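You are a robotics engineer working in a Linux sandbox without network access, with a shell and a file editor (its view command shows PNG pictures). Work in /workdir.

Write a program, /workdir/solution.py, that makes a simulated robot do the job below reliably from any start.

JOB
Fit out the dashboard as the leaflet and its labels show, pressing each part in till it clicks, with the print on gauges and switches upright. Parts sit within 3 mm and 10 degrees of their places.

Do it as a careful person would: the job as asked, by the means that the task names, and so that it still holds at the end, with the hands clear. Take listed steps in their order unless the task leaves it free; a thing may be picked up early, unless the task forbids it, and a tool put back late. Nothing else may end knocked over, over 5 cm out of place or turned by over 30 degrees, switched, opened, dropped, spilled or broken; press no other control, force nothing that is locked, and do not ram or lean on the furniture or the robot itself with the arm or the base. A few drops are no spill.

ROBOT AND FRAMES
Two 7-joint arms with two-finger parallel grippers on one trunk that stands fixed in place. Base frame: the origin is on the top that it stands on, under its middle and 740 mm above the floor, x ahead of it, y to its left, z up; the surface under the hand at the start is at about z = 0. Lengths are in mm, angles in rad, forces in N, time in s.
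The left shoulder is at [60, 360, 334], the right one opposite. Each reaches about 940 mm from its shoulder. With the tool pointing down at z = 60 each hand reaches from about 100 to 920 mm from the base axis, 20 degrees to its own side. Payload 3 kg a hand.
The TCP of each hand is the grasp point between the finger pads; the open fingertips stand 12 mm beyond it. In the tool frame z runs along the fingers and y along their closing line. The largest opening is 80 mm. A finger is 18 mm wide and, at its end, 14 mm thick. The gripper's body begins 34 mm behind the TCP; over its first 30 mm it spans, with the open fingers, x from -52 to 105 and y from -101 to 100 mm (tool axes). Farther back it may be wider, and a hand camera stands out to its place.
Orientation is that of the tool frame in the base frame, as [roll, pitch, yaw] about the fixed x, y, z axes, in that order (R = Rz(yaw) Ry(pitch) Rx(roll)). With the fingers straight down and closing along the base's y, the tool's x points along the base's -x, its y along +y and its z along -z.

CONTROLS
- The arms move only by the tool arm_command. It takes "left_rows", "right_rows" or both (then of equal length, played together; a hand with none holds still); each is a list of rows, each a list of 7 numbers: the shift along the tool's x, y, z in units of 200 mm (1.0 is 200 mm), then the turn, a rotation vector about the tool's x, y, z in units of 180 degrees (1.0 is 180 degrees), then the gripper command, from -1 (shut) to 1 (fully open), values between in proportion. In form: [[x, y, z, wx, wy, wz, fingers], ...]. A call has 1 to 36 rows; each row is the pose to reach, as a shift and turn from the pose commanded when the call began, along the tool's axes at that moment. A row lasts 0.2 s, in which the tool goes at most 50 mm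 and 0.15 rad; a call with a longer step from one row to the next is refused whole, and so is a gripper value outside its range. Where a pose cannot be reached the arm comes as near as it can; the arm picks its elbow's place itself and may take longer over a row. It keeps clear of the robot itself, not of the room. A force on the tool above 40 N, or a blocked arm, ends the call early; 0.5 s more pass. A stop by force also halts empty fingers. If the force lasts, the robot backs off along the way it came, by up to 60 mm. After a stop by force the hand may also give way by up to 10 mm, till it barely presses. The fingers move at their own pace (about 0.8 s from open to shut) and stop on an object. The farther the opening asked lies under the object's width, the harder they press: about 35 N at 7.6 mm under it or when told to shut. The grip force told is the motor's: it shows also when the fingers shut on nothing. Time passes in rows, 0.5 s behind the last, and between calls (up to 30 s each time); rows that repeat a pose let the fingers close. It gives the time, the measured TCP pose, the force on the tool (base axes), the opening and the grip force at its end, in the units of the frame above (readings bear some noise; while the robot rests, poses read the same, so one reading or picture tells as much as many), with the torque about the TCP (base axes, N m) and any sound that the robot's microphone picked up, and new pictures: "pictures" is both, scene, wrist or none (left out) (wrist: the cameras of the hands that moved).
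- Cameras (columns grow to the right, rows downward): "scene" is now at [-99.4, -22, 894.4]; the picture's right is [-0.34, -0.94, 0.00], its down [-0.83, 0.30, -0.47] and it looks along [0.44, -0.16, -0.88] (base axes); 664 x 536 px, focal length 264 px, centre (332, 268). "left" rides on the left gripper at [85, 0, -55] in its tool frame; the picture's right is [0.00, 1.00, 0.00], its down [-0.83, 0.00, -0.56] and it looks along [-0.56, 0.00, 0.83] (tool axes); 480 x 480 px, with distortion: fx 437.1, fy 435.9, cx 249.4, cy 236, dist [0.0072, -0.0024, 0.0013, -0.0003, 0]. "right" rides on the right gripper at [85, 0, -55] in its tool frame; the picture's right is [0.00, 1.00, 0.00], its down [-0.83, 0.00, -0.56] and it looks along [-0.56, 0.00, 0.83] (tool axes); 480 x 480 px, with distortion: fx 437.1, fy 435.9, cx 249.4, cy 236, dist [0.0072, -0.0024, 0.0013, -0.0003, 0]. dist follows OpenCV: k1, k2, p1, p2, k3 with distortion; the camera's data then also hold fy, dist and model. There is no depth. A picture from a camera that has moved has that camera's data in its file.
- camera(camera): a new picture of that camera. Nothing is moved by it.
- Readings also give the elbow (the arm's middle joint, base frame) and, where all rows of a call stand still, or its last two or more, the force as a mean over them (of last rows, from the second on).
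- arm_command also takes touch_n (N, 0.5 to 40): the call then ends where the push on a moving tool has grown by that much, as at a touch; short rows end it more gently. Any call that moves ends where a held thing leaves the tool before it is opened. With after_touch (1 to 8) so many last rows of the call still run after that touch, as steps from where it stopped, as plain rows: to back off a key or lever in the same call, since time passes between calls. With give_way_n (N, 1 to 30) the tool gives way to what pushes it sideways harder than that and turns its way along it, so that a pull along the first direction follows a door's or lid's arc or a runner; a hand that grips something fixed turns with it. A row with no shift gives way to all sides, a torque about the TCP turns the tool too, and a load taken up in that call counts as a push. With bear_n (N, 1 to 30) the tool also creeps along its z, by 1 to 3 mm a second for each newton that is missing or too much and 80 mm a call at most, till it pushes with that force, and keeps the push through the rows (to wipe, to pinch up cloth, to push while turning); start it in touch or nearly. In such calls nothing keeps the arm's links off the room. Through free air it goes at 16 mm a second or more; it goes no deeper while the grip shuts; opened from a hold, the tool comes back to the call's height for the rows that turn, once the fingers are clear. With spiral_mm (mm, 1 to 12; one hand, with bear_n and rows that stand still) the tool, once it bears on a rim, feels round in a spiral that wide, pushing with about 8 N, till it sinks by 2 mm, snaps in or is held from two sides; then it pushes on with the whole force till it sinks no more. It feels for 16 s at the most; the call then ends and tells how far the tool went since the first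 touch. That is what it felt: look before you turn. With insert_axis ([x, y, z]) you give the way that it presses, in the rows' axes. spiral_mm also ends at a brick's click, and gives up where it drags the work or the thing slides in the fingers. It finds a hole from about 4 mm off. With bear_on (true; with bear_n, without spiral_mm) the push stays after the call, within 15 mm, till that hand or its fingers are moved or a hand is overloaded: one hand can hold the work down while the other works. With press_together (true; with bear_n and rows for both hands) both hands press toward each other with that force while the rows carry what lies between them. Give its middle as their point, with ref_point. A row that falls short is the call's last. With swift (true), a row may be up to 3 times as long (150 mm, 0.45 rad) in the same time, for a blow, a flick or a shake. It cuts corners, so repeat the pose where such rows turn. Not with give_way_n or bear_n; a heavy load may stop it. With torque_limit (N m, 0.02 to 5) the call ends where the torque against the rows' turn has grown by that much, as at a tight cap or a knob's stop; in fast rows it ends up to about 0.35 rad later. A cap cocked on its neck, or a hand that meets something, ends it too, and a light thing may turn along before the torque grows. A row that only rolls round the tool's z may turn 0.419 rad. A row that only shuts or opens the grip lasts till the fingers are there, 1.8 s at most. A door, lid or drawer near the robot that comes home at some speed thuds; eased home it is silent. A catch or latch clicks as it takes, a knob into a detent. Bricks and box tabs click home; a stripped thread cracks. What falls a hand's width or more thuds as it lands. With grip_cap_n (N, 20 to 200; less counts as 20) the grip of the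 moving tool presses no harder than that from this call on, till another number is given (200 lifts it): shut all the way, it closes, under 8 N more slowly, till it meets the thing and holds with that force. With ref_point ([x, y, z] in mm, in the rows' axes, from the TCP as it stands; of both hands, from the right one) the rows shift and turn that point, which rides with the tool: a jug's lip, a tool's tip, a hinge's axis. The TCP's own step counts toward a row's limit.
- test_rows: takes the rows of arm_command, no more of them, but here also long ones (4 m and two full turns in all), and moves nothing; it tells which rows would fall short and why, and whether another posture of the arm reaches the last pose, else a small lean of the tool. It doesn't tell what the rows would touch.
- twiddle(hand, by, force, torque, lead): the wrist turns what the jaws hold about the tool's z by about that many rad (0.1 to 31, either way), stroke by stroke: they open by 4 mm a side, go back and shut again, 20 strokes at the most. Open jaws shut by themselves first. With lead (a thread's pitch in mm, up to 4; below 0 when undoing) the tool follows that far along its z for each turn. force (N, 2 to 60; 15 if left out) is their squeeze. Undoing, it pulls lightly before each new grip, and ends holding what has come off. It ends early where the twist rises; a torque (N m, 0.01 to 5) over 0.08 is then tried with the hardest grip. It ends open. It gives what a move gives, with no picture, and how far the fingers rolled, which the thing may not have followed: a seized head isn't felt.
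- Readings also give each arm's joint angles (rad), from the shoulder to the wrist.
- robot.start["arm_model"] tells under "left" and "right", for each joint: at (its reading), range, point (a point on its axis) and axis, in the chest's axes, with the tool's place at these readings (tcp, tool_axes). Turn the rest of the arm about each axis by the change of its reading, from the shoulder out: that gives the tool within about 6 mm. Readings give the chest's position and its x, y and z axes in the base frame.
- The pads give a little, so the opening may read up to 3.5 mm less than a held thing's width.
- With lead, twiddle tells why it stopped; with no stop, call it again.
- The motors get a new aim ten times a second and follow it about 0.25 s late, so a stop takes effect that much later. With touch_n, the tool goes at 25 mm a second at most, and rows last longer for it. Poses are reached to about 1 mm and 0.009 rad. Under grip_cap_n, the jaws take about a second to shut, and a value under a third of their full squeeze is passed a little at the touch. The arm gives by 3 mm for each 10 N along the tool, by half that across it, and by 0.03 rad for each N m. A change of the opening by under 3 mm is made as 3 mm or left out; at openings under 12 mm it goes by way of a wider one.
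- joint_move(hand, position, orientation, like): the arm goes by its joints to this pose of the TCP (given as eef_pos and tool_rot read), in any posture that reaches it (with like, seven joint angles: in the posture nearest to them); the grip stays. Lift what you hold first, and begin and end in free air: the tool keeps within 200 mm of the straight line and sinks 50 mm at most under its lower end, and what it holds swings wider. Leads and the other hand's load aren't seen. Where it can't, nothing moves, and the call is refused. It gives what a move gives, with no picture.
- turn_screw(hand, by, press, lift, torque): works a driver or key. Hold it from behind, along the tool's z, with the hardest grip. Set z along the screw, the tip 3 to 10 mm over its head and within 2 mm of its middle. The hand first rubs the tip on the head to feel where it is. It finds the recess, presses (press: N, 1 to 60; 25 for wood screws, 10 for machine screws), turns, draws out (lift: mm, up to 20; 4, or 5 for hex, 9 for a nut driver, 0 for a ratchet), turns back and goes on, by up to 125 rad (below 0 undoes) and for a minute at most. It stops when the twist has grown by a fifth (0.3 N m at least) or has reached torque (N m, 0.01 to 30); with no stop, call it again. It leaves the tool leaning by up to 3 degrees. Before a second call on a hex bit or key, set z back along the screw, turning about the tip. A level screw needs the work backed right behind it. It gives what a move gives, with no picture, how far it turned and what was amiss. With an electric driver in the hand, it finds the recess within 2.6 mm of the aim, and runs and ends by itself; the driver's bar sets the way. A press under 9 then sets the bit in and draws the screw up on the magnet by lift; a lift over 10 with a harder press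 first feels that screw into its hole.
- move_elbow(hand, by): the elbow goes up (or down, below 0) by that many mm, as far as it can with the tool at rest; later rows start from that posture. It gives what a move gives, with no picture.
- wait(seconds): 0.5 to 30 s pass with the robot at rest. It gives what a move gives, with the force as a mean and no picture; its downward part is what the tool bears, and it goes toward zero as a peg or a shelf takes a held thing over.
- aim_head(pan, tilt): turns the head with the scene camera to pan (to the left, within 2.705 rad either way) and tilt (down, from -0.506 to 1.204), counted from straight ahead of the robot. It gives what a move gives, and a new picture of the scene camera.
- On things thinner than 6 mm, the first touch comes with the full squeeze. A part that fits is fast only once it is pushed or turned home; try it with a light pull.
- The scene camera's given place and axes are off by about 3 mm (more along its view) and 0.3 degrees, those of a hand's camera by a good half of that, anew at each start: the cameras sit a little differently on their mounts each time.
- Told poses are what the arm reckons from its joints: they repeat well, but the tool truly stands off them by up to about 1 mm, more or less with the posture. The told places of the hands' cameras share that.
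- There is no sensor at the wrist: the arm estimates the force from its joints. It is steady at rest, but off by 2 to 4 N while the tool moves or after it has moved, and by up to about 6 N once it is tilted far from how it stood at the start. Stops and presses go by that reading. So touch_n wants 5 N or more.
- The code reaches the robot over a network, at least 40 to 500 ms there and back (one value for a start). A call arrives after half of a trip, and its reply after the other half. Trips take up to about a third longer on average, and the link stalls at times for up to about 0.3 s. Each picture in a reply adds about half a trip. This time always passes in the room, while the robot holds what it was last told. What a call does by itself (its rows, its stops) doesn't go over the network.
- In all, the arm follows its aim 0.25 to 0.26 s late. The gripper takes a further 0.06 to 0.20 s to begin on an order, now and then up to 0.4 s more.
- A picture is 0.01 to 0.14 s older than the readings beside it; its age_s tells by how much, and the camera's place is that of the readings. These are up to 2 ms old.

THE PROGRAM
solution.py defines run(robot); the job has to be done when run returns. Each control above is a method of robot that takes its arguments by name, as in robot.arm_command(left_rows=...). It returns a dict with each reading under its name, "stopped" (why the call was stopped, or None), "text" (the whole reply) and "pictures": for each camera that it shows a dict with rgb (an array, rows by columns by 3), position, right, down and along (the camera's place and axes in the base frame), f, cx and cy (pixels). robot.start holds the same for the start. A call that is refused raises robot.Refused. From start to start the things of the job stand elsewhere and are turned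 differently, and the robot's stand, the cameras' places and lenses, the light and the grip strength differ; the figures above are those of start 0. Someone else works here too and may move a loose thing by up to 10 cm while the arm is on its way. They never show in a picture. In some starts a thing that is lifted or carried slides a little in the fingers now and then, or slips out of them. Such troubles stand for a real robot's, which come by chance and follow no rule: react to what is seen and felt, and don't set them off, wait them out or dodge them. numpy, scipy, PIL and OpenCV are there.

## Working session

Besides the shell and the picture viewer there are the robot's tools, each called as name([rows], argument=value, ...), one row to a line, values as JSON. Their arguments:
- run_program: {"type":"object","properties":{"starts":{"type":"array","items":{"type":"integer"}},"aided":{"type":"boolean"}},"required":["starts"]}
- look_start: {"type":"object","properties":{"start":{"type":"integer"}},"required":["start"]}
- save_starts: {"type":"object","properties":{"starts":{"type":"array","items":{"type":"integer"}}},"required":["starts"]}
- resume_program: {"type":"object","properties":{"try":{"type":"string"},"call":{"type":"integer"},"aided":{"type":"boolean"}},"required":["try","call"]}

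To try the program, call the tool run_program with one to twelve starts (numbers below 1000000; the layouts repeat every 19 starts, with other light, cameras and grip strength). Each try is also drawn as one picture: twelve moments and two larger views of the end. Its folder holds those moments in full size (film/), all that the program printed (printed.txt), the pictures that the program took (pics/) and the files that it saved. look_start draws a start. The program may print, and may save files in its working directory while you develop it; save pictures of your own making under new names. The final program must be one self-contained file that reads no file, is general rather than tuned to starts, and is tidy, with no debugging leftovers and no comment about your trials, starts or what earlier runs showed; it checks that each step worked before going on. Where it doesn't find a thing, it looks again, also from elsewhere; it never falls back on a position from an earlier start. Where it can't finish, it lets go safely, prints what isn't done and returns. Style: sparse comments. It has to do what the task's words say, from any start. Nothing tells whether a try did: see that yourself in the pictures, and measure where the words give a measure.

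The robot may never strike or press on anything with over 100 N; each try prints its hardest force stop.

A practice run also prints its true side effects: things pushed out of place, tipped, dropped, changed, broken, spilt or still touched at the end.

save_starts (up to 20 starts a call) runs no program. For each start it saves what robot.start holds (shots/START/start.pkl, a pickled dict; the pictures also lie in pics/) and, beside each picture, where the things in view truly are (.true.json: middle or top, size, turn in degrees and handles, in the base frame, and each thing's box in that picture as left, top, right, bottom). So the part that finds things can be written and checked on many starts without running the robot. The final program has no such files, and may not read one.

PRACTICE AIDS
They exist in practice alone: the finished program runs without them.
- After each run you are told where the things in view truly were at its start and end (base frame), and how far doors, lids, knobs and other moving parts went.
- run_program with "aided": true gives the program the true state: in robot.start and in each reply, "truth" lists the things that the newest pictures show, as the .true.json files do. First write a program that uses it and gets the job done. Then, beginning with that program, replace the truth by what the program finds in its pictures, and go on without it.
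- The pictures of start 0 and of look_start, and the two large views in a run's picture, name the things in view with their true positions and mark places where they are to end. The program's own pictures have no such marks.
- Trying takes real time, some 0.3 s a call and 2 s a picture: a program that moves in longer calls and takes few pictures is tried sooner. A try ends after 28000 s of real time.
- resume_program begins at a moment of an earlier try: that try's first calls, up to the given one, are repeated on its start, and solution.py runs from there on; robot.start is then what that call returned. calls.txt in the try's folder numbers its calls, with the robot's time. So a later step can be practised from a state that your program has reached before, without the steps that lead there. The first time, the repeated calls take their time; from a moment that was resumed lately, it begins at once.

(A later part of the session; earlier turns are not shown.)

```bash
cd /workdir; cat src/p3_shapes.py src/p4_picture.py
```

```text
# ---------------------------------------------------------------- shapes

COLOURS = dict(bench=(110, 128, 110), black=(36, 36, 35), hollow=(18, 18, 18), dark=(56, 56, 56),
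               slate=(90, 96, 100), grey=(132, 134, 135), steel=(150, 151, 143), glass=(106, 122, 114),
               white=(230, 230, 220), paper=(190, 188, 175), red=(190, 52, 46), orange=(225, 120, 45),
               yellow=(210, 180, 45), green=(50, 135, 70), blue=(55, 95, 175), purple=(115, 60, 140),
               tan=(190, 155, 100), wood=(145, 110, 70))


def tone(rgb):
    """Lightness and two tints, all 0 for the bench."""
    level = np.log((np.asarray(rgb, np.float32) + 20) / np.add(COLOURS["bench"], 20, dtype=np.float32))
    return level @ np.array([[1 / 6, 1, 0], [1 / 6, -1, -1], [1 / 6, 0, 1]], np.float32)


def circle(radius, x=0.0, y=0.0):
    angles = np.arange(32) * np.pi / 16
    return np.column_stack([x + radius * np.cos(angles), y + radius * np.sin(angles)])


def oblong(width, length, x=0.0, y=0.0, yaw=0.0):
    corners = np.array([(-1, -1, 0), (1, -1, 0), (1, 1, 0), (-1, 1, 0)]) * (width / 2, length / 2, 0)
    return carry(flat(x, y, 0, yaw), corners)[:, :2]


class Solid:
    """A convex prism, or a hole of that form; its top may have another outline and a slope."""

    def __init__(self, outline, low, high, colour, top=None, slope=0.0, hole=False):
        top = outline if top is None else top
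        self.foot = np.column_stack([outline, np.full(len(outline), low)])
        self.head = np.column_stack([top, high + slope * top[:, 1]])
        along = np.roll(self.foot, -1, 0) - self.foot
        self.normal = np.vstack([np.cross(along, self.head - self.foot), -UP, (0, -slope, 1)])
        self.normal /= norm(self.normal, axis=1, keepdims=True)
        self.offset = np.sum(self.normal * np.vstack([self.foot, self.foot[0], self.head[0]]), 1)
        self.colours = [colour] * len(outline) + ["hollow" if hole else colour, colour]
        self.corners = np.vstack([self.foot, self.head])
        self.middle = self.corners.mean(0)
        self.radius = norm(self.corners - self.middle, axis=1).max()
        self.hole = hole

    def placed(self, T):
        new = copy.copy(self)
        new.foot, new.head, new.corners, new.middle = (carry(T, p) for p in (self.foot, self.head, self.corners, self.middle))
        new.normal = self.normal @ T[:3, :3].T
        new.offset = self.offset + new.normal @ T[:3, 3]
        return new

    def edges(self, spacing):
        """Points on the edges, each with its direction and its two faces."""
        n = len(self.foot)
        for k in range(n):
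            after = (k + 1) % n
            for a, b, faces in ((self.foot[k], self.foot[after], (k, n)),
                                (self.head[k], self.head[after], (k, n if self.hole else n + 1)),
                                (self.foot[after], self.head[after], (k, after))):
                count = round(norm(b - a) / spacing + 0.25)
                for share in (np.arange(count) + 0.5) / max(count, 1):
                    yield a + share * (b - a), (b - a) / norm(b - a), faces

    def gap(self, points):
        outside = points @ self.normal.T - self.offset
        side, end = outside[:, :-2].max(1), outside[:, -2:].max(1)
        return np.where((side > 0) & (end > 0), np.hypot(side, end), np.maximum(side, end))

    def meet(self, origin, rays):
        """Depth and face at which rays of unit length meet it."""
        slant = rays @ self.normal.T
        depth = (self.offset - self.normal @ origin) / np.where(slant == 0, 1e-9, slant)
        enter, leave = np.where(slant < 0, depth, -np.inf), np.where(slant < 0, np.inf, depth)
        near, face = enter.max(1), enter.argmax(1)
        met = (near < leave.min(1)) & (near > 0)
        if self.hole:
            met, face = met & (face == len(self.normal) - 1), leave.argmin(1)
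        return np.where(met, near, np.inf), face


class Shape:
    """Coloured solids in one frame."""

    def __init__(self, solids, spacing=2.5):
        self.solids = solids
        self.first = np.cumsum([0] + [len(s.normal) for s in solids])
        self.tones = tone([COLOURS[c] for s in solids for c in s.colours])
        self.normals = np.vstack([-s.normal if s.hole else s.normal for s in solids])
        self.corners = np.vstack([s.corners for s in solids if not s.hole])
        low, high = self.corners.min(0), self.corners.max(0)
        self.middle, self.size = (low + high) / 2, high - low
        self.radius = norm(self.corners - self.middle, axis=1).max()
        out = norm(self.corners[:, :2], axis=1)
        self.waist = self.corners[out > out.max() - 0.1].mean(0)
        edges = [(point, way, np.add(faces, first)) for s, first in zip(solids, self.first)
                 for point, way, faces in s.edges(spacing)]
        self.points, self.ways, self.sides = (np.array(c) for c in zip(*edges))

    def grounded(self, T):
        return raised(T, -carry(T, self.corners)[:, 2].min())

    def lying(self, down):
        """Its pose on a level surface, with about this direction of its own pointing down."""
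        planes = ConvexHull(self.corners).equations
        planes = planes[planes[:, :3] @ down > 0.9 * norm(down)]
        normal = planes[(planes @ (*self.middle, 1)).argmax(), :3]
        return self.grounded(pose(turn=Rotation.align_vectors([-UP], [normal])[0].as_rotvec()))


def joined(things, spacing=2.5):
    return Shape([solid.placed(T) for shape, T in things for solid in shape.solids], spacing)


def render(things, origin, rays):
    """What rays meet among (shape, pose) pairs: the thing's number or -1, the face and the tone."""
    depth, tones = np.full(len(rays), np.inf), np.zeros((len(rays), 3), np.float32)
    which, face = np.full(len(rays), -1), np.zeros(len(rays), int)
    for number, (shape, T) in enumerate(things):
        start, ways = carry(inv(T), origin), rays @ T[:3, :3]
        shaded = shape.tones + np.outer(0.25 * (shape.normals @ T[2, :3] - 1), (1, 0, 0))
        for solid, first in zip(shape.solids, shape.first):
            to = solid.middle - start
            near = np.flatnonzero(to @ to - (ways @ to) ** 2 < solid.radius ** 2)
            if len(near):
                far, met = solid.meet(start, ways[near])
                front = far < depth[near]
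                near, met = near[front], met[front] + first
                depth[near], which[near], face[near], tones[near] = far[front], number, met, shaded[met]
    return which, face, tones


def clearance(balls, things):
    """Least distance from the balls to the (shape, pose) pairs."""
    least = np.inf
    for shape, T in things:
        centres = carry(inv(T), balls[:, :3])
        if (norm(centres - shape.middle, axis=1) - balls[:, 3]).min() < shape.radius + 30:
            least = min(least, *((s.gap(centres) - balls[:, 3]).min() for s in shape.solids if not s.hole))
    return least


def finger_outlines(opening):
    """Corners of convex pieces that cover the fingers, in the tool frame."""
    tip = [(x, y, z) for x in (-9.5, 9.5) for y, z in ((0, -13), (0, 12.5), (16, 12.5), (20, -13))]
    root = [(x, y, z) for x in (-12, 12) for y, z in ((4, -10), (20, -10), (4, -40), (70, -40))]
    return [(np.array(piece) + (0, opening / 2, 0)) * (1, side, 1) for piece in (tip, root) for side in (-1, 1)]


def gauge(colour):
    return Shape([Solid(circle(25.7), 0, 31, "steel"), Solid(circle(29), 31, 37.5, "glass"),
                  Solid(circle(29), 37.5, 39.8, "steel", circle(27)), Solid(circle(25.2), 39.8, 40, colour)])


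def switch(colour):
    return Shape([Solid(oblong(19.4, 35.4), 0, 22.5, "black"), Solid(oblong(24.4, 47), 22.5, 25.3, "black"),
                  Solid(oblong(22.3, 42.3), 25.3, 34.4, colour, slope=0.1),
                  Solid(oblong(12.5, 5.5, 0, 12.1), 34.4, 34.5, "black", slope=0.1)])


def fuse(colour):
    return Shape([Solid(oblong(5.2, 0.8, x), 0, 6.3, "steel") for x in (-4.65, 4.65)]
                 + [Solid(oblong(17.3, 3.6), 6.3, 16.8, colour), Solid(oblong(19, 5), 16.8, 18.7, colour)], 1.2)


def label(colour, width, length):
    return Shape([Solid(oblong(width, length), 0.4, 0.5, colour)])


SWITCH_COLOURS = dict(NAV="green", ANCHOR="white", BILGE="blue", HORN="red", DECK="yellow", PUMP="orange")
FUSE_COLOURS = {"5 A": "tan", "3 A": "purple", "10 A": "red", "15 A": "blue", "20 A": "yellow", "30 A": "green"}
COLUMNS = -120 + 39.0 * np.arange(6)
PANEL_TOP = 46.0
PANEL = Shape(
    [Solid(oblong(300, 216), -5, 0, "slate"), Solid(oblong(300, 216), -PANEL_TOP, -5, "wood"),
     Solid(oblong(224, 18, -22.5, -78), 0, 9, "dark")]
    + [Solid(circle(r, u, v), -5, 0.01, "slate", hole=True)
       for u, v, r in ((-100, 66, 26.1), (-27, 66, 26.1), (46, 66, 26.1), (115, 68, 14.15), (121, -8, 11.25))]
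    + [Solid(oblong(21.6, 37.3, u, -8), -5, 0.01, "slate", hole=True) for u in COLUMNS]
    + [Solid(oblong(15.9, 3.4, u, -78), 2, 9.01, "black", hole=True) for u in COLUMNS], 4)
STAND = Shape([Solid(oblong(222, 44), 0, 3.2, "black"), Solid(oblong(222, 44), 3.2, 15.7, "wood")])
STAND_SLOTS = [flat(x, 0, 9.4) for x in range(-90, 91, 36)]
SLOTS = Shape([Solid(oblong(15.9, 3.4, slot[0, 3]), 15.7, 15.8, "hollow") for slot in STAND_SLOTS])
LEAFLET = Shape([Solid(oblong(420, 4), 0, 265, "white", oblong(420, 4, 0, 135))], 8)
COVER = Shape([Solid(oblong(231, 25), 0, 25.8, "glass")]
              + [Solid(oblong(30, 25, x), 25.8, 26, "red") for x in (-100.5, 100.5)])
OUTLET = Shape([Solid(circle(13.1), 0, 5.4, "glass"), Solid(circle(13.3), 5.4, 35.6, "black"),
                Solid(circle(17.9), 35.6, 43.6, "black"), Solid(circle(10.4), 20, 43.61, "hollow", hole=True)])
STOP = Shape([Solid(circle(10.7), 0, 26, "black"), Solid(circle(15.4), 26, 33.9, "yellow"),
              Solid(circle(12), 33.9, 40.9, "red"), Solid(circle(12), 40.9, 44, "red", circle(8))])
CAP = Shape([Solid(circle(9), 0, 8, "grey"), Solid(circle(16), 8, 15.8, "grey"),
             Solid(circle(16), 15.8, 17.2, "grey", circle(15))])
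PADS = Shape([Solid((np.array(piece) * (side, 1))[::side], 92, 92.01, "black") for side in (1, -1) for piece in (
    [(52.1, 34.0), (41.0, 35.1), (36.8, 29.1), (36.3, 27.4), (37.2, 25.8), (47.0, 25.6)],
    [(52.1, 34.0), (50.8, 42.2), (38.1, 40.4), (35.9, 38.5), (35.2, 36.1), (34.8, 32.9), (35.4, 30.2), (36.8, 29.1)],
    [(50.8, 42.2), (47.5, 48.5), (39.3, 48.5), (37.4, 42.6), (38.1, 40.0)])], 0.8)  # open, in their camera's frame
NEEDLE = flat(0, -5.7, 40.4, 2.54)


# ---------------------------------------------------------------- pictures

SHADOW = 0.22  # a step in lightness at an outline that shade alone can undo


def bench_colour(rgb):
    """The colour of the green bench in a picture, as a list that is empty where little of it shows."""
    pixels = rgb[::3, ::3].reshape(-1, 3).astype(float)
    green = np.log(pixels + 1) @ (-0.5, 1, -0.5)
    bench = (green > 0.09) & (green < 0.28) & (pixels[:, 1] > 50)
    return [np.median(pixels[bench], 0)] if bench.mean() > 0.08 else []


class Picture:
    """A picture with its camera, and the fitting of shapes to it."""

    def __init__(self, data, bench):
        self.origin = np.array(data["position"], float)
        self.axes = Rotation.from_matrix([data["right"], data["down"], data["along"]]).as_matrix()
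        self.focal = np.array([data["f"], data.get("fy", data["f"])])
        self.centre = np.array([data["cx"], data["cy"]])
        self.lens = np.array(data.get("dist", np.zeros(5)), float)
        self.tones = tone(cv2.GaussianBlur((data["rgb"] / bench * COLOURS["bench"]).astype(np.float32), (0, 0), 0.6))
        self.clear = np.ones(data["rgb"].shape[:2], np.uint8)
        self.clear[[0, 1, -2, -1]] = self.clear[:, [0, 1, -2, -1]] = 0

    def without(self, things):
        """What is left of the picture once these things are taken off it."""
        y, x = np.indices(self.clear.shape)
        seen = np.dstack([(np.dstack([x, y]) - self.centre) / self.focal, np.ones_like(x)])
        drawn = render(things, self.origin, self.rays(self.origin + seen @ self.axes))[2]
        new = copy.copy(self)
        new.tones = self.tones - cv2.GaussianBlur(drawn.reshape(self.tones.shape), (0, 0), 0.9)
        return new

    def hide(self, corners):
        cv2.fillConvexPoly(self.clear, cv2.convexHull(self.project(corners).astype(np.int32)), 0)

    def hide_balls(self, balls):
        for ball in balls[(balls[:, :3] - self.origin) @ self.axes[2] > 1.5 * balls[:, 3]]:
            across = np.linalg.svd(self.rays(ball[:3]))[2][1:]
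            self.hide(ball[:3] + circle(ball[3]) @ across)

    def misplacement(self):
        """How far a hand's camera sits from its told place, by the open pads; a list that is empty where unsure."""
        camera = pose(self.origin, Rotation.from_matrix(self.axes.T).as_rotvec())
        T, found = self.fit(PADS, camera, np.array([2, 2, 2.5, 0, 0, 0.003]), frame=camera)
        return [-(inv(camera) @ T)[:3, 3]] if found > 0.6 else []

    def project(self, points):
        seen = (points - self.origin) @ self.axes.T
        x, y = (np.clip(seen[..., k] / np.maximum(seen[..., 2], 1), -2, 2) for k in (0, 1))
        k1, k2, p1, p2, k3 = self.lens
        square = x * x + y * y
        gain = 1 + square * (k1 + square * (k2 + square * k3)) + 2 * (p1 * y + p2 * x)
        return np.stack([x * gain + p2 * square, y * gain + p1 * square], -1) * self.focal + self.centre

    def rays(self, points):
        rays = points.reshape(-1, 3) - self.origin
        return rays / norm(rays, axis=1, keepdims=True)

    def sample(self, pixels):
        return cv2.remap(self.tones, pixels.astype(np.float32), None, cv2.INTER_LINEAR, borderMode=cv2.BORDER_REPLICATE)

    def shows(self, points):
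        x, y = np.moveaxis(np.clip(np.rint(self.project(points)), 0, np.array(self.clear.shape[::-1]) - 1).astype(int), -1, 0)
        return self.clear[y, x] > 0

    def colours(self, patches, names):
        """Shares out the named colours among patches of points, each to the one it suits best."""
        seen = np.array([np.median(self.sample(self.project(patch)[None])[0], 0) for patch in patches])
        pure = tone([COLOURS[name] for name in names])
        faded = [pure + glare * (tone(COLOURS["white"]) - pure) * (0, 1, 1) for glare in (0, 0.15, 0.3, 0.45)]
        cost = norm((seen[:, None, None] - faded) * (0.7, 1, 1), axis=3).min(1)
        return {names[k]: patch for patch, k in zip(*linear_sum_assignment(cost ** 2))}

    def needle(self, T):
        """The pose of a gauge, turned so that its red needle lies as in the picture; None if that is hidden."""
        yaws = np.radians(np.arange(360))
        points = carry(T, carry(NEEDLE, np.outer(np.arange(5, 21), (1, 0, 0))) @ spin(UP, yaws).swapaxes(1, 2))
        red = self.sample(self.project(points))[..., 1]
        red = np.clip((red - np.median(red, 0)) * self.shows(points), 0, 0.6).mean(1)
        peak = np.maximum(red - 0.6 * red.max(), 0)
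        return self.trued(T @ flat(0, 0, 0, np.angle(peak @ np.exp(1j * yaws)))) if red.max() > 0.08 else None

    def trued(self, T):
        """Turns a nearly right pose of a gauge by the direction of its needle, if enough of that shows."""
        along, across = np.meshgrid(np.arange(3, 21, 0.5), np.arange(-5, 5.1, 0.25), indexing="ij")
        points = carry(T @ NEEDLE, np.dstack([along, across, 0 * along]))
        red = self.sample(self.project(points))[..., 1]
        red = (red - np.median(red, 1, keepdims=True)) * self.shows(points[:, 8:-8]).all(1, keepdims=True)
        weight = np.maximum(red - np.maximum(0.5 * red.max(1, keepdims=True), 0.05), 0)
        seen = weight.any(1)
        if seen.sum() < 16:
            return T
        slope = theilslopes(np.average(across[seen], 1, weight[seen]), along[seen, 0])[0]
        return T @ flat(0, 0, 0, np.arctan(slope))

    def level(self, centre, cells, step):
        """A level grid round a point, and the picture's tones on it with the shade on the bench evened out."""
        ticks = step * np.arange(-cells, cells + 1)
        grid = np.stack(np.meshgrid(ticks, ticks, [0]), -1)[:, :, 0] + centre
        tones, shown = self.sample(self.project(grid)), self.shows(grid)
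        bare = (shown & (norm(tones[..., 1:], axis=2) < 0.07) & (abs(tones[..., 0]) < 0.3)).astype(np.float32)
        shade, weight = (cv2.GaussianBlur(a, (0, 0), 15 / step) for a in (tones[..., 0] * bare, bare))
        tones[..., 0] -= shade / (weight + 0.02)
        return grid, tones * shown[..., None], shown.astype(np.float32)

    def likeness(self, shape, T, others):
        """How well a shape explains what the other things leave unexplained round it; 1 at best."""
        grid, tones, shown = self.level(carry(T, shape.middle), 45, shape.radius / 30)
        (which, _, drawn), (_, _, behind) = (render(things, self.origin, self.rays(grid))
                                             for things in ([(shape, T), *others], others))
        near = (shown * cv2.dilate((which == 0).reshape(shown.shape).astype(np.uint8), np.ones((9, 9)))).ravel() > 0
        a, b = (tones.reshape(-1, 3) - behind)[near], (drawn - behind)[near]
        return 2 * np.sum(a * b) / (np.sum(a * a) + np.sum(b * b) + 0.2)

    def match(self, shape, rest, centre, radius, yaws, ground):
        """Likeness (1 at best), yaw and place of the shape, lying as rest, for each cell within radius of centre."""
        corners = carry(rest, shape.corners)
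        middle, top = carry(rest, shape.middle), corners[:, 2].max()
        centre = np.array([*centre[:2], top])
        step = max(np.sort(shape.size)[1] / 36, shape.radius / 60, norm(centre - self.origin) / self.focal[0] / 1.5, radius / 160)
        margin, wide = int(max(5, np.sort(shape.size)[1] / 8) / step) + 1, int(radius / step)
        slant = norm((centre - self.origin)[:2]) / (self.origin[2] - top)
        half = int((norm((corners - middle)[:, :2], axis=1).max() + min(slant, 1.5) * np.ptp(corners[:, 2])) / step) + margin
        grid, tones, shown = self.level(centre, half + wide, step)
        energy = np.sum(tones ** 2, -1)
        rays = self.rays(grid[wide:wide + 2 * half + 1, wide:wide + 2 * half + 1])
        brush = cv2.getStructuringElement(cv2.MORPH_ELLIPSE, (2 * margin + 1,) * 2)
        likeness = []
        for yaw in yaws:
            which, _, sprite = render([(shape, flat(*centre[:2], 0, yaw) @ flat(*-middle[:2]) @ rest)], self.origin, rays)
            mask = cv2.dilate((which >= 0).reshape(2 * half + 1, -1).astype(np.float32), brush)
            sprite[which >= 0] -= tone(COLOURS[ground])
            sprite = cv2.GaussianBlur(sprite.reshape(*mask.shape, 3), (0, 0), 0.9)
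            common, there, own = (cv2.matchTemplate(a, b, cv2.TM_CCORR) for a, b in (
                (tones, sprite), (energy, mask), (0.2 + 0.8 * shown, np.sum(sprite ** 2, -1))))
            likeness.append(2 * common / (there + own + 1e-3))
        return np.max(likeness, 0), yaws[np.argmax(likeness, 0)], grid[half:-half, half:-half, :2]

    def search(self, shape, rest, centre, radius, yaws, allowed=None, count=3, ground="bench"):
        """The likeliest poses of a shape that lies as rest near centre, as (likeness, pose), best first."""
        likeness, _, places = self.match(shape, rest, centre, radius, yaws, ground)
        if allowed:
            likeness[~allowed(places)] = -1
        middle, found = carry(rest, shape.middle), []
        for _ in range(count):
            cell = np.unravel_index(likeness.argmax(), likeness.shape)
            if likeness[cell] < 0.25:
                break
            doubt = 8 + 0.05 * norm(places[cell] - centre[:2])
            near, yaw, place = self.match(shape, rest, places[cell], doubt, yaws, ground)
            best = np.unravel_index(near.argmax(), near.shape)
            found.append((near[best], flat(*place[best], 0, yaw[best]) @ flat(*-middle[:2]) @ rest))
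            likeness[norm(places - places[cell], axis=2) < max(12, shape.radius / 3)] = -1
        return sorted(found, key=lambda pair: -pair[0])

    def edges(self, shape, T, others):
        """The shape's visible edge points, their pixels, the direction across and the change of tone there."""
        points = carry(T, shape.points)
        keep = np.flatnonzero(self.shows(points))
        points, pixels = points[keep], self.project(points[keep])
        sight = self.rays(points)
        aside = np.cross(sight, shape.ways[keep] @ T[:3, :3].T)
        aside *= norm(points - self.origin, axis=1, keepdims=True) / (norm(aside, axis=1, keepdims=True) + 1e-9)
        across = self.project(points + 1e-3 * aside) - pixels
        across /= norm(across, axis=1, keepdims=True) + 1e-9
        things = [(shape, T), *others]
        own, inner, tones = False, True, []
        for side in (-1, 1):
            which, face, _ = render(things, self.origin, self.rays(points + side * 0.3 / self.focal[0] * aside))
            own = own | ((which == 0) & (face[:, None] == shape.sides[keep]).any(1))
            which, _, seen = render(things, self.origin, self.rays(points + side * 1.5 / self.focal[0] * aside))
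            inner = inner & (which == 0)
            tones.append(seen)
        change = tones[1] - tones[0]
        change[:, 0] -= np.clip(change[:, 0], -SHADOW, SHADOW) * ~inner
        good = own & (norm(change, axis=1) > 0.12)
        return shape.points[keep][good], pixels[good], across[good], change[good]

    def fit(self, shape, T, spread, others=(), frame=None):
        """Moves a shape till its edges lie on the picture's; gives the pose and the share of edges found.

        spread tells how unsure T is, as a shift and a turn in frame."""
        frame = flat(*carry(T, shape.middle)) if frame is None else frame

        def moved(d):
            return frame @ pose(*np.split(d * spread, 2)) @ inv(frame) @ T

        d, random, found = np.zeros(6), np.random.default_rng(0), 0.0
        for wide in (1.2, 0.4, 0.12, 0, 0):
            points, pixels, across, change = self.edges(shape, moved(d), others)
            if len(points) < 12:
                return T, 0.0
            slopes = np.column_stack([np.sum((self.project(carry(moved(d + e), points)) - pixels) * across, 1) / 0.01
                                      for e in 0.01 * np.eye(6)])
            sway = wide * np.median(norm(slopes, axis=1))
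            reach = int(min(4 * sway, 90)) + 4
            steps = np.arange(-reach, reach + 1)
            contrast = norm(change, axis=1, keepdims=True)
            line = self.sample(pixels[:, None] + steps[:, None] * across[:, None])
            rise = np.sum(np.gradient(line, axis=1) * change[:, None], 2) / contrast ** 2
            weight = np.minimum(contrast[:, 0], 0.4) / np.minimum(contrast, 0.4).sum()
            each = np.arange(len(points))
            if wide:
                merit = cv2.dilate(np.clip(5 * rise - 0.2, 0, 1), np.ones((1, 1 + 2 * int(sway / 6))))
                merit = cv2.GaussianBlur(merit, (0, 1), 0.6 + sway / 8)
                merit[:, [0, -1]] = 0
                trials = wide * random.normal(size=(3000, 6)) * random.uniform(0.2, 1.2, (3000, 1))
                hits = merit[each, np.clip(np.rint(trials @ slopes.T).astype(int) + reach, 0, 2 * reach)]
                d = d + trials[(hits @ weight - 0.004 * np.sum((d + trials) ** 2, 1)).argmax()]
                continue
            peak = (rise * np.exp(-steps ** 2 / 12))[:, 1:-1].argmax(1) + 1
            before, at, after = (rise[each, peak + k] for k in (-1, 0, 1))
            off = steps[peak] + np.clip((after - before) / np.maximum(4 * at - 2 * (before + after), 1e-6), -1, 1)
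            weight, shift = weight * np.clip(10 * at - 0.3, 0, 1), np.zeros(6)
            for _ in range(6):
                trust = 40 * weight / (1 + (off - slopes @ shift) ** 2)
                shift = np.linalg.solve(slopes.T @ (trust[:, None] * slopes) + np.eye(6), slopes.T @ (trust * off) - d)
            d, found = d + shift, weight @ (abs(off - slopes @ shift) < 1.5)
        return moved(d), found
```

```bash
cd /workdir; cat src/p5_world.py
```

```text
# ---------------------------------------------------------------- the things on the bench

def turns(count, whole=2 * np.pi):
    return np.arange(count) * whole / count


@dataclass(eq=False)
class Kind:
    grips: list  # (heading of the hand, width between the pads, height of the fingertips over the foot)
    depth: float  # of the seated foot under the rim
    yaws: np.ndarray  # those to tell apart in a picture
    alike: np.ndarray  # turns that fit the seat as well
    downs: tuple = ((1, 0, 0), (0, 0, 1))  # its directions that may point down once it has toppled
    shifts: tuple = (0, 6)  # of the TCP off the middle, toward the hand
    ahead: float = 0.0  # of the TCP from the middle
    play: float = 0.0  # the twist that closing fingers may give it
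    slope: float = 0.0  # of its top, along y


GAUGE = Kind([(a, 58, 26) for a in turns(12)], 30, turns(1), turns(1))
SWITCH = Kind([(a + across, width, 28) for a in turns(2) for across, width in ((0, 42), (np.pi / 2, 22.3))],
              22, turns(24), turns(1), ((1, 0, 0), (-1, 0, 0), (0, 1, 0), (0, -1, 0), (0, 0, 1)), (0, 6, 14),
              slope=0.1)
FUSE = Kind([(a, 5, 9) for a in turns(2)], 6.3, turns(12, np.pi), turns(2), ((0, 1, 0), (1, 0, 0), (0, 0, 1)), play=0.22)
LID = Kind([(a, 25.5, 12) for a in turns(2)], 9, turns(45, np.pi), turns(2), (), ahead=42)


def round_kind(width, height, depth, **more):
    return Kind([(a, width, height) for a in turns(12)], depth, turns(1), turns(12), **more)


@dataclass(eq=False)
class Part:
    name: str
    kind: Kind
    shape: Shape
    rim: np.ndarray = None  # middle of its hole's rim, in the panel's frame
    colour: str = ""  # tells it from the others of its kind
    pose: np.ndarray = None  # where it lies loose, if that is known
    last: np.ndarray = None  # where it was lost
    sure: bool = False  # whether a hand's camera has told it from the others
    fell: bool = False  # whether it may have toppled
    shoved: bool = False
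    absent: tuple = ()  # places where a hand's camera did not find it
    slot: np.ndarray = None  # its place in the fuse stand
    seat: np.ndarray = None  # its pose in the panel's frame, once it is in


def parts_in_order():
    gauges = [Part(name + " gauge", GAUGE, gauge(colour), flat(u, 66), colour)
              for name, colour, u in (("FUEL", "white", -100), ("VOLTS", "dark", -27), ("TRIM", "blue", 46))]
    switches = [Part(name + " switch", SWITCH, switch(colour), None, colour) for name, colour in SWITCH_COLOURS.items()]
    fuses = [Part(name + " fuse", FUSE, fuse(colour), None, colour) for name, colour in FUSE_COLOURS.items()]
    return gauges + switches + fuses + [
        Part("fuse cover", LID, COVER, flat(-22.5, -78, 9)),
        Part("power outlet", round_kind(36, 31, 35), OUTLET, flat(115, 68)),
        Part("stop button", round_kind(30.4, 24, 26), STOP, flat(121, -8)),
        Part("outlet cap", round_kind(30, 9.5, 7, downs=((1, 0, 0), (1, 0, -1), (0, 0, 1))), CAP, flat(115, 68, 9))]


def patch(T, width, length):
    return carry(T, [(x * width, y * length, 0) for x in np.linspace(-0.5, 0.5, 9) for y in np.linspace(-0.5, 0.5, 5)])


def inside(places, T, half):
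    return (abs((places - T[:2, 3]) @ T[:2, :2]) < half[:2]).all(-1)


def top_of(part, T):
    width, length, height = part.shape.size
    return patch(T @ flat(0, 0, height - 1), 0.6 * width, 0.6 * length)


class World:
    """What is known of the bench, and the looking that keeps it up to date."""

    def __init__(self, body):
        self.body = body
        self.parts = parts_in_order()
        self.stand = Part("fuse stand", Kind([], 0, turns(30, np.pi), turns(2)), STAND)
        self.board, self.labels = PANEL, []
        self.panel = self.leaflet = None
        self.bench = {camera: [] for camera in ("scene", *HANDS)}
        self.mount = {hand: [] for hand in HANDS}
        for hand in HANDS:
            self.picture(hand, body.readings["pictures"][hand])

    def of_kind(self, kind):
        return [part for part in self.parts if part.kind is kind]

    def loose(self):
        """All that should lie on the bench by itself."""
        return [part for part in self.parts + [self.stand] if part.seat is None and part.slot is None
                and (part.kind is not FUSE or part.last is not None)]

    def things(self, without=None):
        found = [(self.board, self.panel), (LEAFLET, self.leaflet)]
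        return found + [(p.shape, p.pose) for p in self.parts + [self.stand] if p.pose is not None and p is not without]

    def place(self, part, T):
        """Notes where a part lies; None where it is lost."""
        part.last, part.pose = part.last if part.pose is None else part.pose, T
        for other in self.parts if part is self.stand else ():
            if other.slot is not None:
                other.pose = None if T is None else T @ other.slot

    def picture(self, camera, data=None):
        self.body.calls = getattr(self.body, "calls", 0) + (data is None)  #dev
        data = data or self.body.robot.camera(camera=camera)["pictures"][camera]
        seen = self.bench[camera]
        seen += bench_colour(data["rgb"])
        picture = Picture(data, np.median(seen, 0) if seen else COLOURS["bench"])
        picture.rgb, picture.bench = data["rgb"], np.median(seen, 0) if seen else COLOURS["bench"]  #dev
        for hand in HANDS:
            if hand != camera:
                picture.hide_balls(self.body.balls(hand))
                continue
            if self.body.width(hand) > 79.7:
                self.mount[hand] += picture.misplacement()
            picture.origin += np.median(self.mount[hand] or [np.zeros(3)], 0) @ picture.axes
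            picture.hide_balls(self.body.fixed_balls(hand))
            for corners in finger_outlines(self.body.width(hand)):
                picture.hide(carry(self.body.tool(hand), corners))
        picture.hide_balls(MAST_BALLS[:-8])
        return picture

    def scene_pictures(self):
        """Pictures of the head camera: as it stands, then turned to either side."""
        yield self.picture("scene")
        for pan in (0.0, -0.6, 0.6):
            self.body.call("aim_head", pan=pan, tilt=1.05)
            yield self.picture("scene", self.body.readings["pictures"]["scene"])

    def find_panel(self):
        for picture in self.scene_pictures():
            for _, T in picture.search(PANEL, flat(0, 0, PANEL_TOP), np.array([450.0, 0]), 520, turns(48), count=1):
                T, found = picture.fit(PANEL, T, np.array([8, 8, 1, 0, 0, 0.06]))
                guesses = itertools.product((-90, 0, 90), (160, 210, 260), [-PANEL_TOP], (-0.28, -0.1, 0.1, 0.28))
                fits = [picture.fit(LEAFLET, T @ flat(*guess), np.array([30, 20, 1, 0, 0, 0.07]), [(PANEL, T)])
                        for guess in guesses]
                leaflet, outline = max(fits, key=lambda fit: fit[1])
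                if found > 0.6 and outline > 0.3:
                    self.panel, self.leaflet = T, leaflet
                    self.fence()
                    return picture
        raise Trouble("the dashboard and its leaflet are not in view")

    def fence(self):
        """Tells the arms what to keep clear of: the wall and its shelf, the leaflet, the next benches and all that lies low."""
        floor = raised(self.panel, -PANEL_TOP)
        self.body.walls = [box(floor, (4000, 200, 4000), (0, 570, 0))]
        self.body.tall = [box(self.leaflet @ pose(turn=(-0.471, 0, 0)), (424, 14, 301), (0, 4, 148)),
                          box(self.leaflet, (424, 100, 160), (0, 143, 80)), box(floor, (4000, 500, 600), (0, 480, 1060))]
        self.body.tall += [box(floor, (110, 110, 125), (-670, 350, 62))]
        self.body.tall += [box(floor, (1000, 900, 640), (u, 50, 0)) for u in (-1380, 1380)]
        self.body.low = [box(floor, (4000, 4000, 90)), box(self.panel, (300, 216, 56))]

    def read_panel(self, picture):
        """Measures the panel closely and reads which colour belongs in which column."""
        T, found = picture.fit(PANEL, self.panel, np.array([6, 6, 1.5, 0, 0, 0.015]))
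        rows = ((SWITCH, -50, (22, 3), -8, 0), (FUSE, -100, (24, 10.5), -78, 9))
        if found < 0.45 or not picture.shows(carry(T, [(u, row[1], 0) for u in COLUMNS for row in rows])).all():
            return False
        for kind, v, (width, length), hole, rim in rows:
            patches = [patch(T @ flat(u, v), width - 2, length - 2) for u in COLUMNS]
            columns = picture.colours(patches, [part.colour for part in self.of_kind(kind)])
            for part in self.of_kind(kind):
                u = COLUMNS[columns[part.colour]]
                part.rim = flat(u, hole, rim)
                self.labels.append((label(part.colour, width, length), flat(u, v)))
        keep("panel", "", picture, T, found)  #dev
        shift = flat(*(T - self.panel)[:2, 3])
        for part in self.loose():
            part.pose = None if part.pose is None else shift @ part.pose
        self.panel, self.leaflet = T, shift @ self.leaflet
        self.rebuild()
        self.fence()
        return True

    def rebuild(self):
        seated = [(part.shape, part.seat) for part in self.parts if part.seat is not None and part.kind is not LID]
        self.board = joined([(PANEL, np.eye(4))] + self.labels + seated, 3)

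    def on_bench(self, places):
        return inside(places, self.panel, (620, 390))

    def fits_in(self, part, T):
        """Whether no other known thing lies there."""
        spine = np.outer(np.linspace(-0.5, 0.5, 9), (max(part.shape.size[0] - part.shape.size[1], 0), 0, 0))
        others = [thing for thing in self.things(part) if part is not self.stand or thing[0].size[1] > 6]
        core = np.column_stack([carry(T, spine + part.shape.middle), np.full(9, min(5, part.shape.size[1] / 5))])
        feet = np.vstack([self.body.fixed_balls(hand) for hand in HANDS])
        return clearance(core, others) > 0 and gaps(core[:, :3], core[:, 3], feet) > 5

    def survey(self, picture):
        """Looks for the missing parts in a picture of the head camera; each thing seen goes to its likest part."""
        picture.hide(carry(self.panel, PANEL.corners))
        picture.hide(carry(self.leaflet, LEAFLET.corners))
        found = [(likeness + part.shape.radius / 1500, part, T)
                 for part in self.loose() if part.pose is None and part.kind is not FUSE
                 for centre in carry(self.panel, [(-340, 0, 0), (340, 0, 0)])
                 for likeness, T in picture.search(part.shape, np.eye(4), centre, 320,
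                                                   part.kind.yaws[::2] + yaw_of(self.panel), self.on_bench)]
        for likeness, part, T in sorted(found, key=lambda one: -one[0]):
            new = all(norm(T[:2, 3] - place) > 25 for place in part.absent)
            if part.pose is None and likeness > 0.7 and new and self.fits_in(part, T):
                self.place(part, self.facing(part, T))
                part.sure = False

    def facing(self, part, T):
        """Of the poses that look alike, the one that is turned least from how the part last lay."""
        before = next(yaw_of(A) for A in (part.pose, part.last, self.panel) if A is not None)
        return min((T @ flat(0, 0, 0, a) for a in part.kind.alike), key=lambda A: abs(wrap(yaw_of(A) - before)))

    def holes(self, part):
        """Poses of a part that has dropped into a hole of its kind."""
        found = [self.stand.pose @ slot for slot in STAND_SLOTS if part.kind is FUSE and self.stand.pose is not None]
        return found + [self.panel @ other.rim @ flat(0, 0, 3 - part.kind.depth, turn)
                        for other in self.of_kind(part.kind) if other.seat is None for turn in turns(2)]

    def tumbles(self, picture, part, centre, radius, others):
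        """Poses near centre that a fallen part may have, each with its likeness and the doubt about its tilt."""
        shape, left = part.shape, picture.without(others)
        rests = [np.eye(4)] * (part.kind is not FUSE) + [shape.lying(down) for down in part.kind.downs]
        levels = [(self.panel, (620, 390), 0, "bench"), (self.panel, PANEL.size / 2, PANEL_TOP + 3, "slate")]
        levels += [(self.stand.pose, STAND.size / 2, STAND.size[2], "wood")] * (self.stand.pose is not None)
        for (below, half, height, ground), rest in itertools.product(levels, rests):
            if inside(centre[:2], below, np.add(half, radius)):
                yaws = (part.kind.yaws if upright(rest) else turns(24)) + yaw_of(self.panel)
                for likeness, T in left.search(shape, raised(rest, height), centre, radius, yaws,
                                               lambda places: inside(places, below, half), 2, ground):
                    if self.fits_in(part, T):
                        yield likeness, T, 0.2 if ground == "slate" else 0.1 * (rest[2, 2] < 1)
        for T in self.holes(part):
            yield picture.likeness(shape, T, others), T, 0.2 * (T[2, 3] > 15)

    def measure(self, picture, part, centre, radius, fallen=False):
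        """Finds a loose part closely in a hand's picture; tells whether it is within radius of centre."""
        shape, yaws, known = part.shape, part.kind.yaws, part.last if part.pose is None else part.pose
        fuses = [(p.shape, p.slot) for p in self.parts if p.slot is not None and part is self.stand]
        others = [] if fuses else self.things(part)
        others += [(SLOTS, self.stand.pose)] * (part.kind is FUSE and self.stand.pose is not None)
        colours = [p.colour for p in self.of_kind(part.kind) if p.seat is None and p.colour]
        fallen = fallen and part is not self.stand
        guesses = [(0.45, known, 0.1 * (known[2, 2] < 0.999))] if part.sure else []
        if fallen:
            guesses += self.tumbles(picture, part, centre, radius, others)
        elif part.kind is not FUSE:
            found = picture.search(shape, np.eye(4), centre, radius, yaws + yaw_of(self.panel))
            guesses += [(likeness, T, 0) for likeness, T in found if self.fits_in(part, T)]
        best, merit = None, 0.95
        for likeness, guess, tilt in sorted(guesses, key=lambda one: -one[0]):
            if likeness < 0.3 or likeness / 2 + 1 < merit and not fallen:
                break
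            sway = 0.2 if tilt else 0.7 * np.ptp(yaws) / len(yaws)
            spread = np.array([6, 6, 4 if tilt > 0.1 else 1.5, tilt, tilt, sway])
            T, found = picture.fit(shape, guess, spread, others)
            if fuses:
                T, _ = picture.fit(joined([(shape, np.eye(4))] + fuses), T, spread / 4)
            if fallen:
                likeness = picture.likeness(shape, T, others)
                found += 0.1 * (guess is known)
                found -= 0.03 * (carry(T - guess, shape.middle)[2] / spread[2]) ** 2 + 0.3 * tilt + (likeness < 0.45)
            log(f"    guess {part.name} like {likeness:.2f} found {found:.2f} at {show(T)} down {-T[2, :3].round(2)}") if fallen and found > 0.4 else None  #dev
            if upright(T) and guess is not known and colours and part.kind is not FUSE:
                found *= part.colour in picture.colours([top_of(part, T)], colours)
            T = picture.needle(T) if part.kind is GAUGE and upright(T) else T
            if likeness / 2 + found > merit and T is not None:
                best, merit = T, likeness / 2 + found
        if best is None:
            return False
        log(f"  see {part.name} merit {merit:.2f} at {show(best)} " + ("" if upright(best) else f"down {-best[2, :3].round(2)} ") + ("" if part.pose is None else f"moved {norm((best - part.pose)[:2, 3]):.1f}"))  #dev
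        keep('see', part.name, picture, best, merit) if fallen else None  #dev
        self.place(part, self.facing(part, best) if upright(best) else best)
        part.sure = True
        for slot in STAND_SLOTS if part.kind is FUSE and upright(best) and self.stand.pose is not None else ():
            if norm((self.stand.pose @ slot - best)[:3, 3]) < 5:
                part.slot, part.fell = slot, False
        return True

    def in_sight(self, picture, part):
        points = np.vstack([top_of(part, part.pose), carry(part.pose, part.shape.corners)])
        which = render([(part.shape, part.pose)] + self.things(part), picture.origin, picture.rays(points[:45]))[0]
        return picture.shows(points).all() and (which == 0).all() and picture.rays(points)[0, 2] < -0.6

    def update(self, picture, sought=None):
        """Checks the loose parts that should show in a hand's picture, and looks there for the missing ones."""
        for part in self.loose():
            if part.pose is not None and (part is sought or self.in_sight(picture, part)):
                middle = carry(part.pose, part.shape.middle)
                if not self.measure(picture, part, middle, 22, part.fell):
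                    log(f"  LOST {part.name} at {show(part.pose)}")  #dev
                    keep('lost', part.name, picture, part.pose)  #dev
                    part.absent += (part.pose[:2, 3],)
                    self.place(part, None)
        sight = picture.axes[2] * picture.origin[2] / -picture.axes[2, 2]
        for part in self.loose():
            if part.pose is None:
                self.measure(picture, part, picture.origin + sight, 0.6 * norm(sight), part is sought and part.fell)

    def read_stand(self, picture):
        """Reads which fuse is in which slot of the stand."""
        patches = [patch(self.stand.pose @ raised(slot, 18.7), 17, 3) for slot in STAND_SLOTS]
        if not picture.shows(np.array(patches)).all():
            return False
        slots = picture.colours(patches, list(FUSE_COLOURS.values()))
        log(f"  stand {list(slots)}")  #dev
        keep("stand", "", picture, self.stand.pose)  #dev
        for part in self.of_kind(FUSE):
            part.slot, part.sure = STAND_SLOTS[slots[part.colour]], True
        self.place(self.stand, self.stand.pose)
        return True
```

```bash
cd /workdir; cat src/p6_plan.py
```

```text
# ---------------------------------------------------------------- planning

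HOVER = 78.0  # height of a carried part's foot over the bench
LEANS = np.radians([0, 12, -12, 24, -24, 36, -33, 48, 56, 64])
CAMERA = pose((85, 0, -55), (0, -0.59, 0))


def stances(kind):
    """How a hand may stand to a part, the plainest first: cost, lean, shift and twist."""
    twists = {share * kind.play for share in (0, 0.5, -0.5, 1, -1)}
    return sorted((4 * abs(lean) + shift / 2 + 8 * abs(twist) ** 0.3, lean, shift, twist)
                  for lean in LEANS for shift in kind.shifts for twist in twists)


def grasps(part, T, lean, shift):
    """Tool poses in the frame of a part that lies at T, each with the width between the pads."""
    shape, shift, tips = part.shape, shift * np.sign(lean), 12 * np.cos(lean) + 8 * abs(np.sin(lean))
    if upright(T):
        return [(flat(0, 0, 0, heading) @ tool_down((shift - part.kind.ahead, 0, height + tips), 0, lean), width)
                for heading, width, height in part.kind.grips if abs(shift) < 10 or width < 30]
    x, y, z = carry(T, shape.waist)
    low = carry(T, shape.corners)[:, 2].min()
    low = max(low, *(level for level in (0, STAND.size[2], PANEL_TOP) if level < max(low, 0) + 5))
    z = max(z, low + tips + (0.5 if part.kind is FUSE else 3))
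    return [(inv(T) @ flat(x, y, z, np.arctan2(T[1, k], T[0, k]) + side) @ tool_down((shift, 0, 0), 0, lean), shape.size[k])
            for k in (0, 1) if abs(T[2, k]) < 0.25 for side in (-np.pi / 2, np.pi / 2)]


@dataclass
class Way:
    """How a hand gets at a part: its grasp in the part's frame, and the postures above and at it."""
    cost: float
    hand: str
    grasp: np.ndarray
    width: float
    opening: float
    postures: np.ndarray
    twist: float = 0.0


@dataclass
class Plan:
    cost: float
    take: Way
    put: Way  # None where the part is only shoved
    goal: np.ndarray  # the rim of the seat, a pose on the bench, or the shove
    seats: bool = False


def twisted(T, twist):
    return flat(*T[:3, 3], twist) @ flat(*-T[:3, 3]) @ T


def over(rim):
    return raised(rim, HOVER + 14 - rim[2, 3])


class Planner:
    """Chooses hands, grasps and postures."""

    def __init__(self, body, world):
        self.body, self.world = body, world
        self.reached, self.barred = {}, []

    def reach(self, hand, *poses):
        for barred, T in self.barred:
            off = inv(T) @ poses[-1]
            if hand == barred and norm(off[:3, 3]) < 5 and norm(turn_of(off)) < 0.1:
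                return None
        key = hand, np.round(np.array(poses) * (30, 30, 30, 1)).astype(int).tobytes()
        if key not in self.reached:
            self.reached[key] = self.body.reach(hand, poses)
        return self.reached[key]

    def effort(self, hand, found):
        return found[0] + 0.25 * norm(found[1][0] - self.body.joints(hand))

    def hand_room(self, T, opening, things):
        """Room round the hand on its way down to a pose."""
        balls = tool_balls(opening)
        balls = np.vstack([np.column_stack([carry(raised(T, up), balls[:, :3]), balls[:, 3]]) for up in (0, 12, 24, 40)])
        feet = np.vstack([self.body.fixed_balls(hand)[:2] for hand in HANDS])
        rear = np.column_stack([carry(T, REAR_BALLS[:, :3]), REAR_BALLS[:, 3]])
        return min(clearance(np.vstack([balls, rear]), things), (balls[:, 2] - balls[:, 3]).min() + 3,
                   gaps(balls[:, :3], balls[:, 3], feet) - 27)

    def on_bench(self, part, T, hand, grasp, width, twist=0.0):
        """The way to take a part up or put it down at a pose, if there is one."""
        tool = twisted(T @ grasp, twist)
        found = self.reach(hand, raised(tool, HOVER), tool)
        if not found:
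            return None
        things = [(shape, raised(at, -3 * (shape is STAND and part.kind is FUSE))) for shape, at in self.world.things(part)]
        room, opening = max((self.hand_room(tool, width + extra, things + [(part.shape, T)]), width + extra)
                            for extra in (21, 16, 11, 7)[twist == 0:])
        return Way(found[0] + 6 / room, hand, grasp, width, opening, found[1], twist) if room > 1 else None

    def depth_held(self, part, rim, grasp, width):
        """How deep a part can go in before the opening fingers would touch its neighbours."""
        for depth in np.append(np.arange(part.kind.depth, 2, -1.5), 0):
            if self.hand_room(raised(rim, -depth) @ grasp, width + 9, self.world.things(part)) > 1:
                return depth
        return 0

    def at_seat(self, part, rim, hand, grasp, width):
        depth = self.depth_held(part, rim, grasp, width)
        if depth < min(8, part.kind.depth / 2):
            return None
        found = self.reach(hand, over(rim) @ grasp, raised(rim, -depth) @ grasp)
        return found and Way(found[0] + 2 * (1 - depth / part.kind.depth), hand, grasp, width, width + 6, found[1])

    def takes(self, part, T, stance):
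        """The ways to take a part up in this stance, the cheapest first."""
        (cost, lean, shift, twist), found = stance, []
        for hand, (grasp, width) in itertools.product(HANDS, grasps(part, T, lean, shift)):
            way = self.on_bench(part, T, hand, grasp, width, twist)
            if way:
                way.cost = cost + self.effort(hand, (way.cost, way.postures))
                found.append(way)
        return sorted(found, key=lambda way: way.cost)

    def direct(self, part, T, limit):
        """The best plan from T straight to the seat, in stances that cost less than limit."""
        best = None
        for stance in stances(part.kind):
            if stance[0] > limit or best and best.cost < stance[0] + 3:
                break
            for take, turn in itertools.product(self.takes(part, T, stance), part.kind.alike):
                if best and take.cost + 0.5 > best.cost:
                    break
                rim = self.world.panel @ part.rim @ flat(0, 0, 0, turn)
                put = self.at_seat(part, rim, take.hand, take.grasp, take.width)
                if put:
                    cost = take.cost + put.cost + 0.25 * norm(put.postures[0] - take.postures[0])
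                    cost += 3 * (len(part.kind.alike) == 2 and turn > 0)
                    cost += 10 * (stance[1] > 0.7 and part.kind is not FUSE)  # held so, it tilts in the fingers
                    if not best or cost < best.cost:
                        best = Plan(cost, take, put, rim, True)
        return best

    def spots(self, part):
        """Free places on the bench, the handiest first."""
        world = self.world
        places = [world.panel @ flat(u, v, -PANEL_TOP) for u in range(-500, 501, 40) for v in range(-260, 181, 40)]
        places = [T for T in places
                  if clearance(np.array([[*T[:2, 3], 20, 0]]), world.things(part)) > part.shape.radius + 12]
        return sorted(places, key=lambda T: norm((T - part.pose)[:2, 3]) + 1.5 * norm((T - world.panel)[:2, 3]))[:30]

    def turnings(self, part):
        """Grasps from which a toppled part is put down more upright by leaning the other way, the best first."""
        shape, T, found = part.shape, part.pose, []
        rests = [np.eye(4)] + [shape.lying(down) for down in part.kind.downs]
        better = np.array([rest[2, :3] for rest in rests if rest[2, 2] > min(T[2, 2] + 0.3, 0.9)])
        for (cost, lean, shift, twist), other in itertools.product(stances(part.kind), LEANS):
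            for grasp, width in () if twist else grasps(part, T, lean, shift):
                there = tool_down((0, 0, 0), 0, other) @ inv(grasp)
                there = shape.grounded(flat(*-carry(there, shape.middle)) @ there)
                tilt = np.arccos(min((better @ there[2, :3]).max(), 1))
                if (tilt < 0.9 and there[2, 2] > T[2, 2] + 0.2
                        and min(self.hand_room(flat(1000, 0) @ A @ grasp, width, []) for A in (T, there)) > 2.5):
                    found.append((tilt > 0.3, cost + 15 * tilt + 4 * abs(other) - 6 * there[2, 2], grasp, width, there))
        found.sort(key=lambda one: one[1])
        return [[one[1:] for one in found if one[0] == rough][:16] for rough in (False, True)]

    def turn_up(self, part, T, turnings, spots, limit=np.inf):
        for (cost, grasp, width, there), hand in itertools.product(turnings, HANDS):
            take = self.on_bench(part, T, hand, grasp, width)
            for spot, yaw in itertools.product(spots[:12], turns(8)) if take and take.cost < limit else ():
                goal = spot @ flat(0, 0, 0, yaw) @ there
                put = self.on_bench(part, goal, hand, grasp, width)
                if put and put.cost < 5:
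                    return Plan(cost + take.cost + put.cost, take, put, goal)
        return None

    def relay(self, part, spots, onward):
        """A plan to a free spot on the bench from which onward has a plan."""
        rest = np.eye(4) if upright(part.pose) else part.shape.grounded(flat(*-part.pose[:3, 3]) @ part.pose)
        groups = [(0, 0.6, -0.6), (1.4, -1.4, 2.3, -2.3, np.pi)] if upright(part.pose) else [turns(8)]
        goals = dict(enumerate(spot @ flat(0, 0, 0, yaw) @ rest for yaws in groups for spot in spots for yaw in yaws))
        takes = []
        for stance in stances(part.kind):
            if len(takes) == 12 and takes[-1].cost < stance[0] + 3:
                break
            takes = sorted(takes + self.takes(part, part.pose, stance)[:4], key=lambda way: way.cost)[:12]
        for take in takes:
            for k, goal in list(goals.items()):
                put = self.on_bench(part, goal, take.hand, take.grasp, take.width)
                plan = put and onward(goals.pop(k))
                if plan:
                    return Plan(take.cost + put.cost + plan.cost + 2, take, put, goal)
        return None

    def nudge(self, part):
        """A plan that turns a switch toward a hand in a tight place, by closing the fingers on it askew."""
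        T, found = part.pose, []
        for lean, twist, hand in itertools.product(LEANS, (0.4, -0.4, 0.75, -0.75), HANDS) if part.kind is SWITCH else ():
            for grasp, width in grasps(part, T, lean, 0):
                way = width < 30 and self.on_bench(part, T, hand, raised(grasp, -9 * upright(T)), width + 30 * abs(twist), twist)
                if way:
                    found.append(Plan(way.cost + 4 * abs(lean), way, None, flat(*-20 * twisted(T @ grasp, twist)[:2, 2])))
        return min(found, key=lambda plan: plan.cost, default=None)

    def drag(self, part):
        """A plan that draws a part out of a tight place, with the shut fingertips bearing on it."""
        T, things = part.pose, self.world.things(part)
        middle, top = carry(T, part.shape.middle), carry(T, part.shape.corners)[:, 2].max()
        robot = np.vstack([self.body.fixed_balls(hand)[0] for hand in HANDS] + [MAST_BALLS[0]])

        def space(shift):
            ball = np.array([[*carry(shift, middle), 0]])
            return np.minimum([gaps(ball[:, :3], ball[:, 3], robot) / 2, clearance(ball, things)], 70)

        here, takes = space(np.eye(4)), []
        shifts = [flat(*way) for way in circle(60)[::2]
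                  if all((space(flat(*way * share)) > np.minimum(here - 2, part.shape.radius)).all() for share in (0.3, 0.6, 1))]
        for off, lean, heading, hand in itertools.product((0, 0.4, 0.7), LEANS, turns(16), HANDS):
            tool = tool_down((0, 0, 0), heading, lean)
            point = flat(*middle[:2], top + 4, heading) @ (off * np.sort(part.shape.size)[1] / 2, 0, 0, 1)
            tool[:3, 3] = point[:3] - carry(tool, (-7 * np.sign(lean), 0, 12))
            room = self.hand_room(tool, 0, things)
            way = room > 1 and self.on_bench(part, T, hand, inv(T) @ tool, 0)
            takes += [(way.cost + 2 * abs(lean) + 8 * off + 25 / room, way)] if way else []
        plans = (Plan(cost - (space(shift) - here).sum() / 4, way, None, shift) for cost, way in takes for shift in shifts)
        for plan in sorted(plans, key=lambda plan: plan.cost):
            tool = T @ plan.take.grasp
            if (self.hand_room(plan.goal @ tool, 0, things) > 1
                    and self.reach(plan.take.hand, raised(tool, HOVER), tool, plan.goal @ tool)):
                return plan
        return None

    def plan(self, part):
        """The next move for a loose part."""
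        T, standing = part.pose, upright(part.pose)
        if not standing and (part.kind is not FUSE or T[2, 2] < -0.5):
            spots, (sure, rough) = self.spots(part), self.turnings(part)
            return (self.turn_up(part, T, sure, spots)
                    or sure and self.relay(part, spots, lambda goal: self.turn_up(part, goal, sure[:4], spots, 4))
                    or self.turn_up(part, T, rough, spots)
                    or rough and self.relay(part, spots, lambda goal: self.turn_up(part, goal, rough[:4], spots, 4)))
        plan = self.direct(part, T, np.inf if part.kind is FUSE else 7)
        if plan and plan.cost < 12 or standing and part.kind is FUSE:
            return plan
        plans = plan, self.relay(part, self.spots(part), lambda goal: self.direct(part, goal, 0 if standing else 4))
        return min(filter(None, plans), key=lambda one: one.cost, default=None) or self.direct(part, T, np.inf)
```

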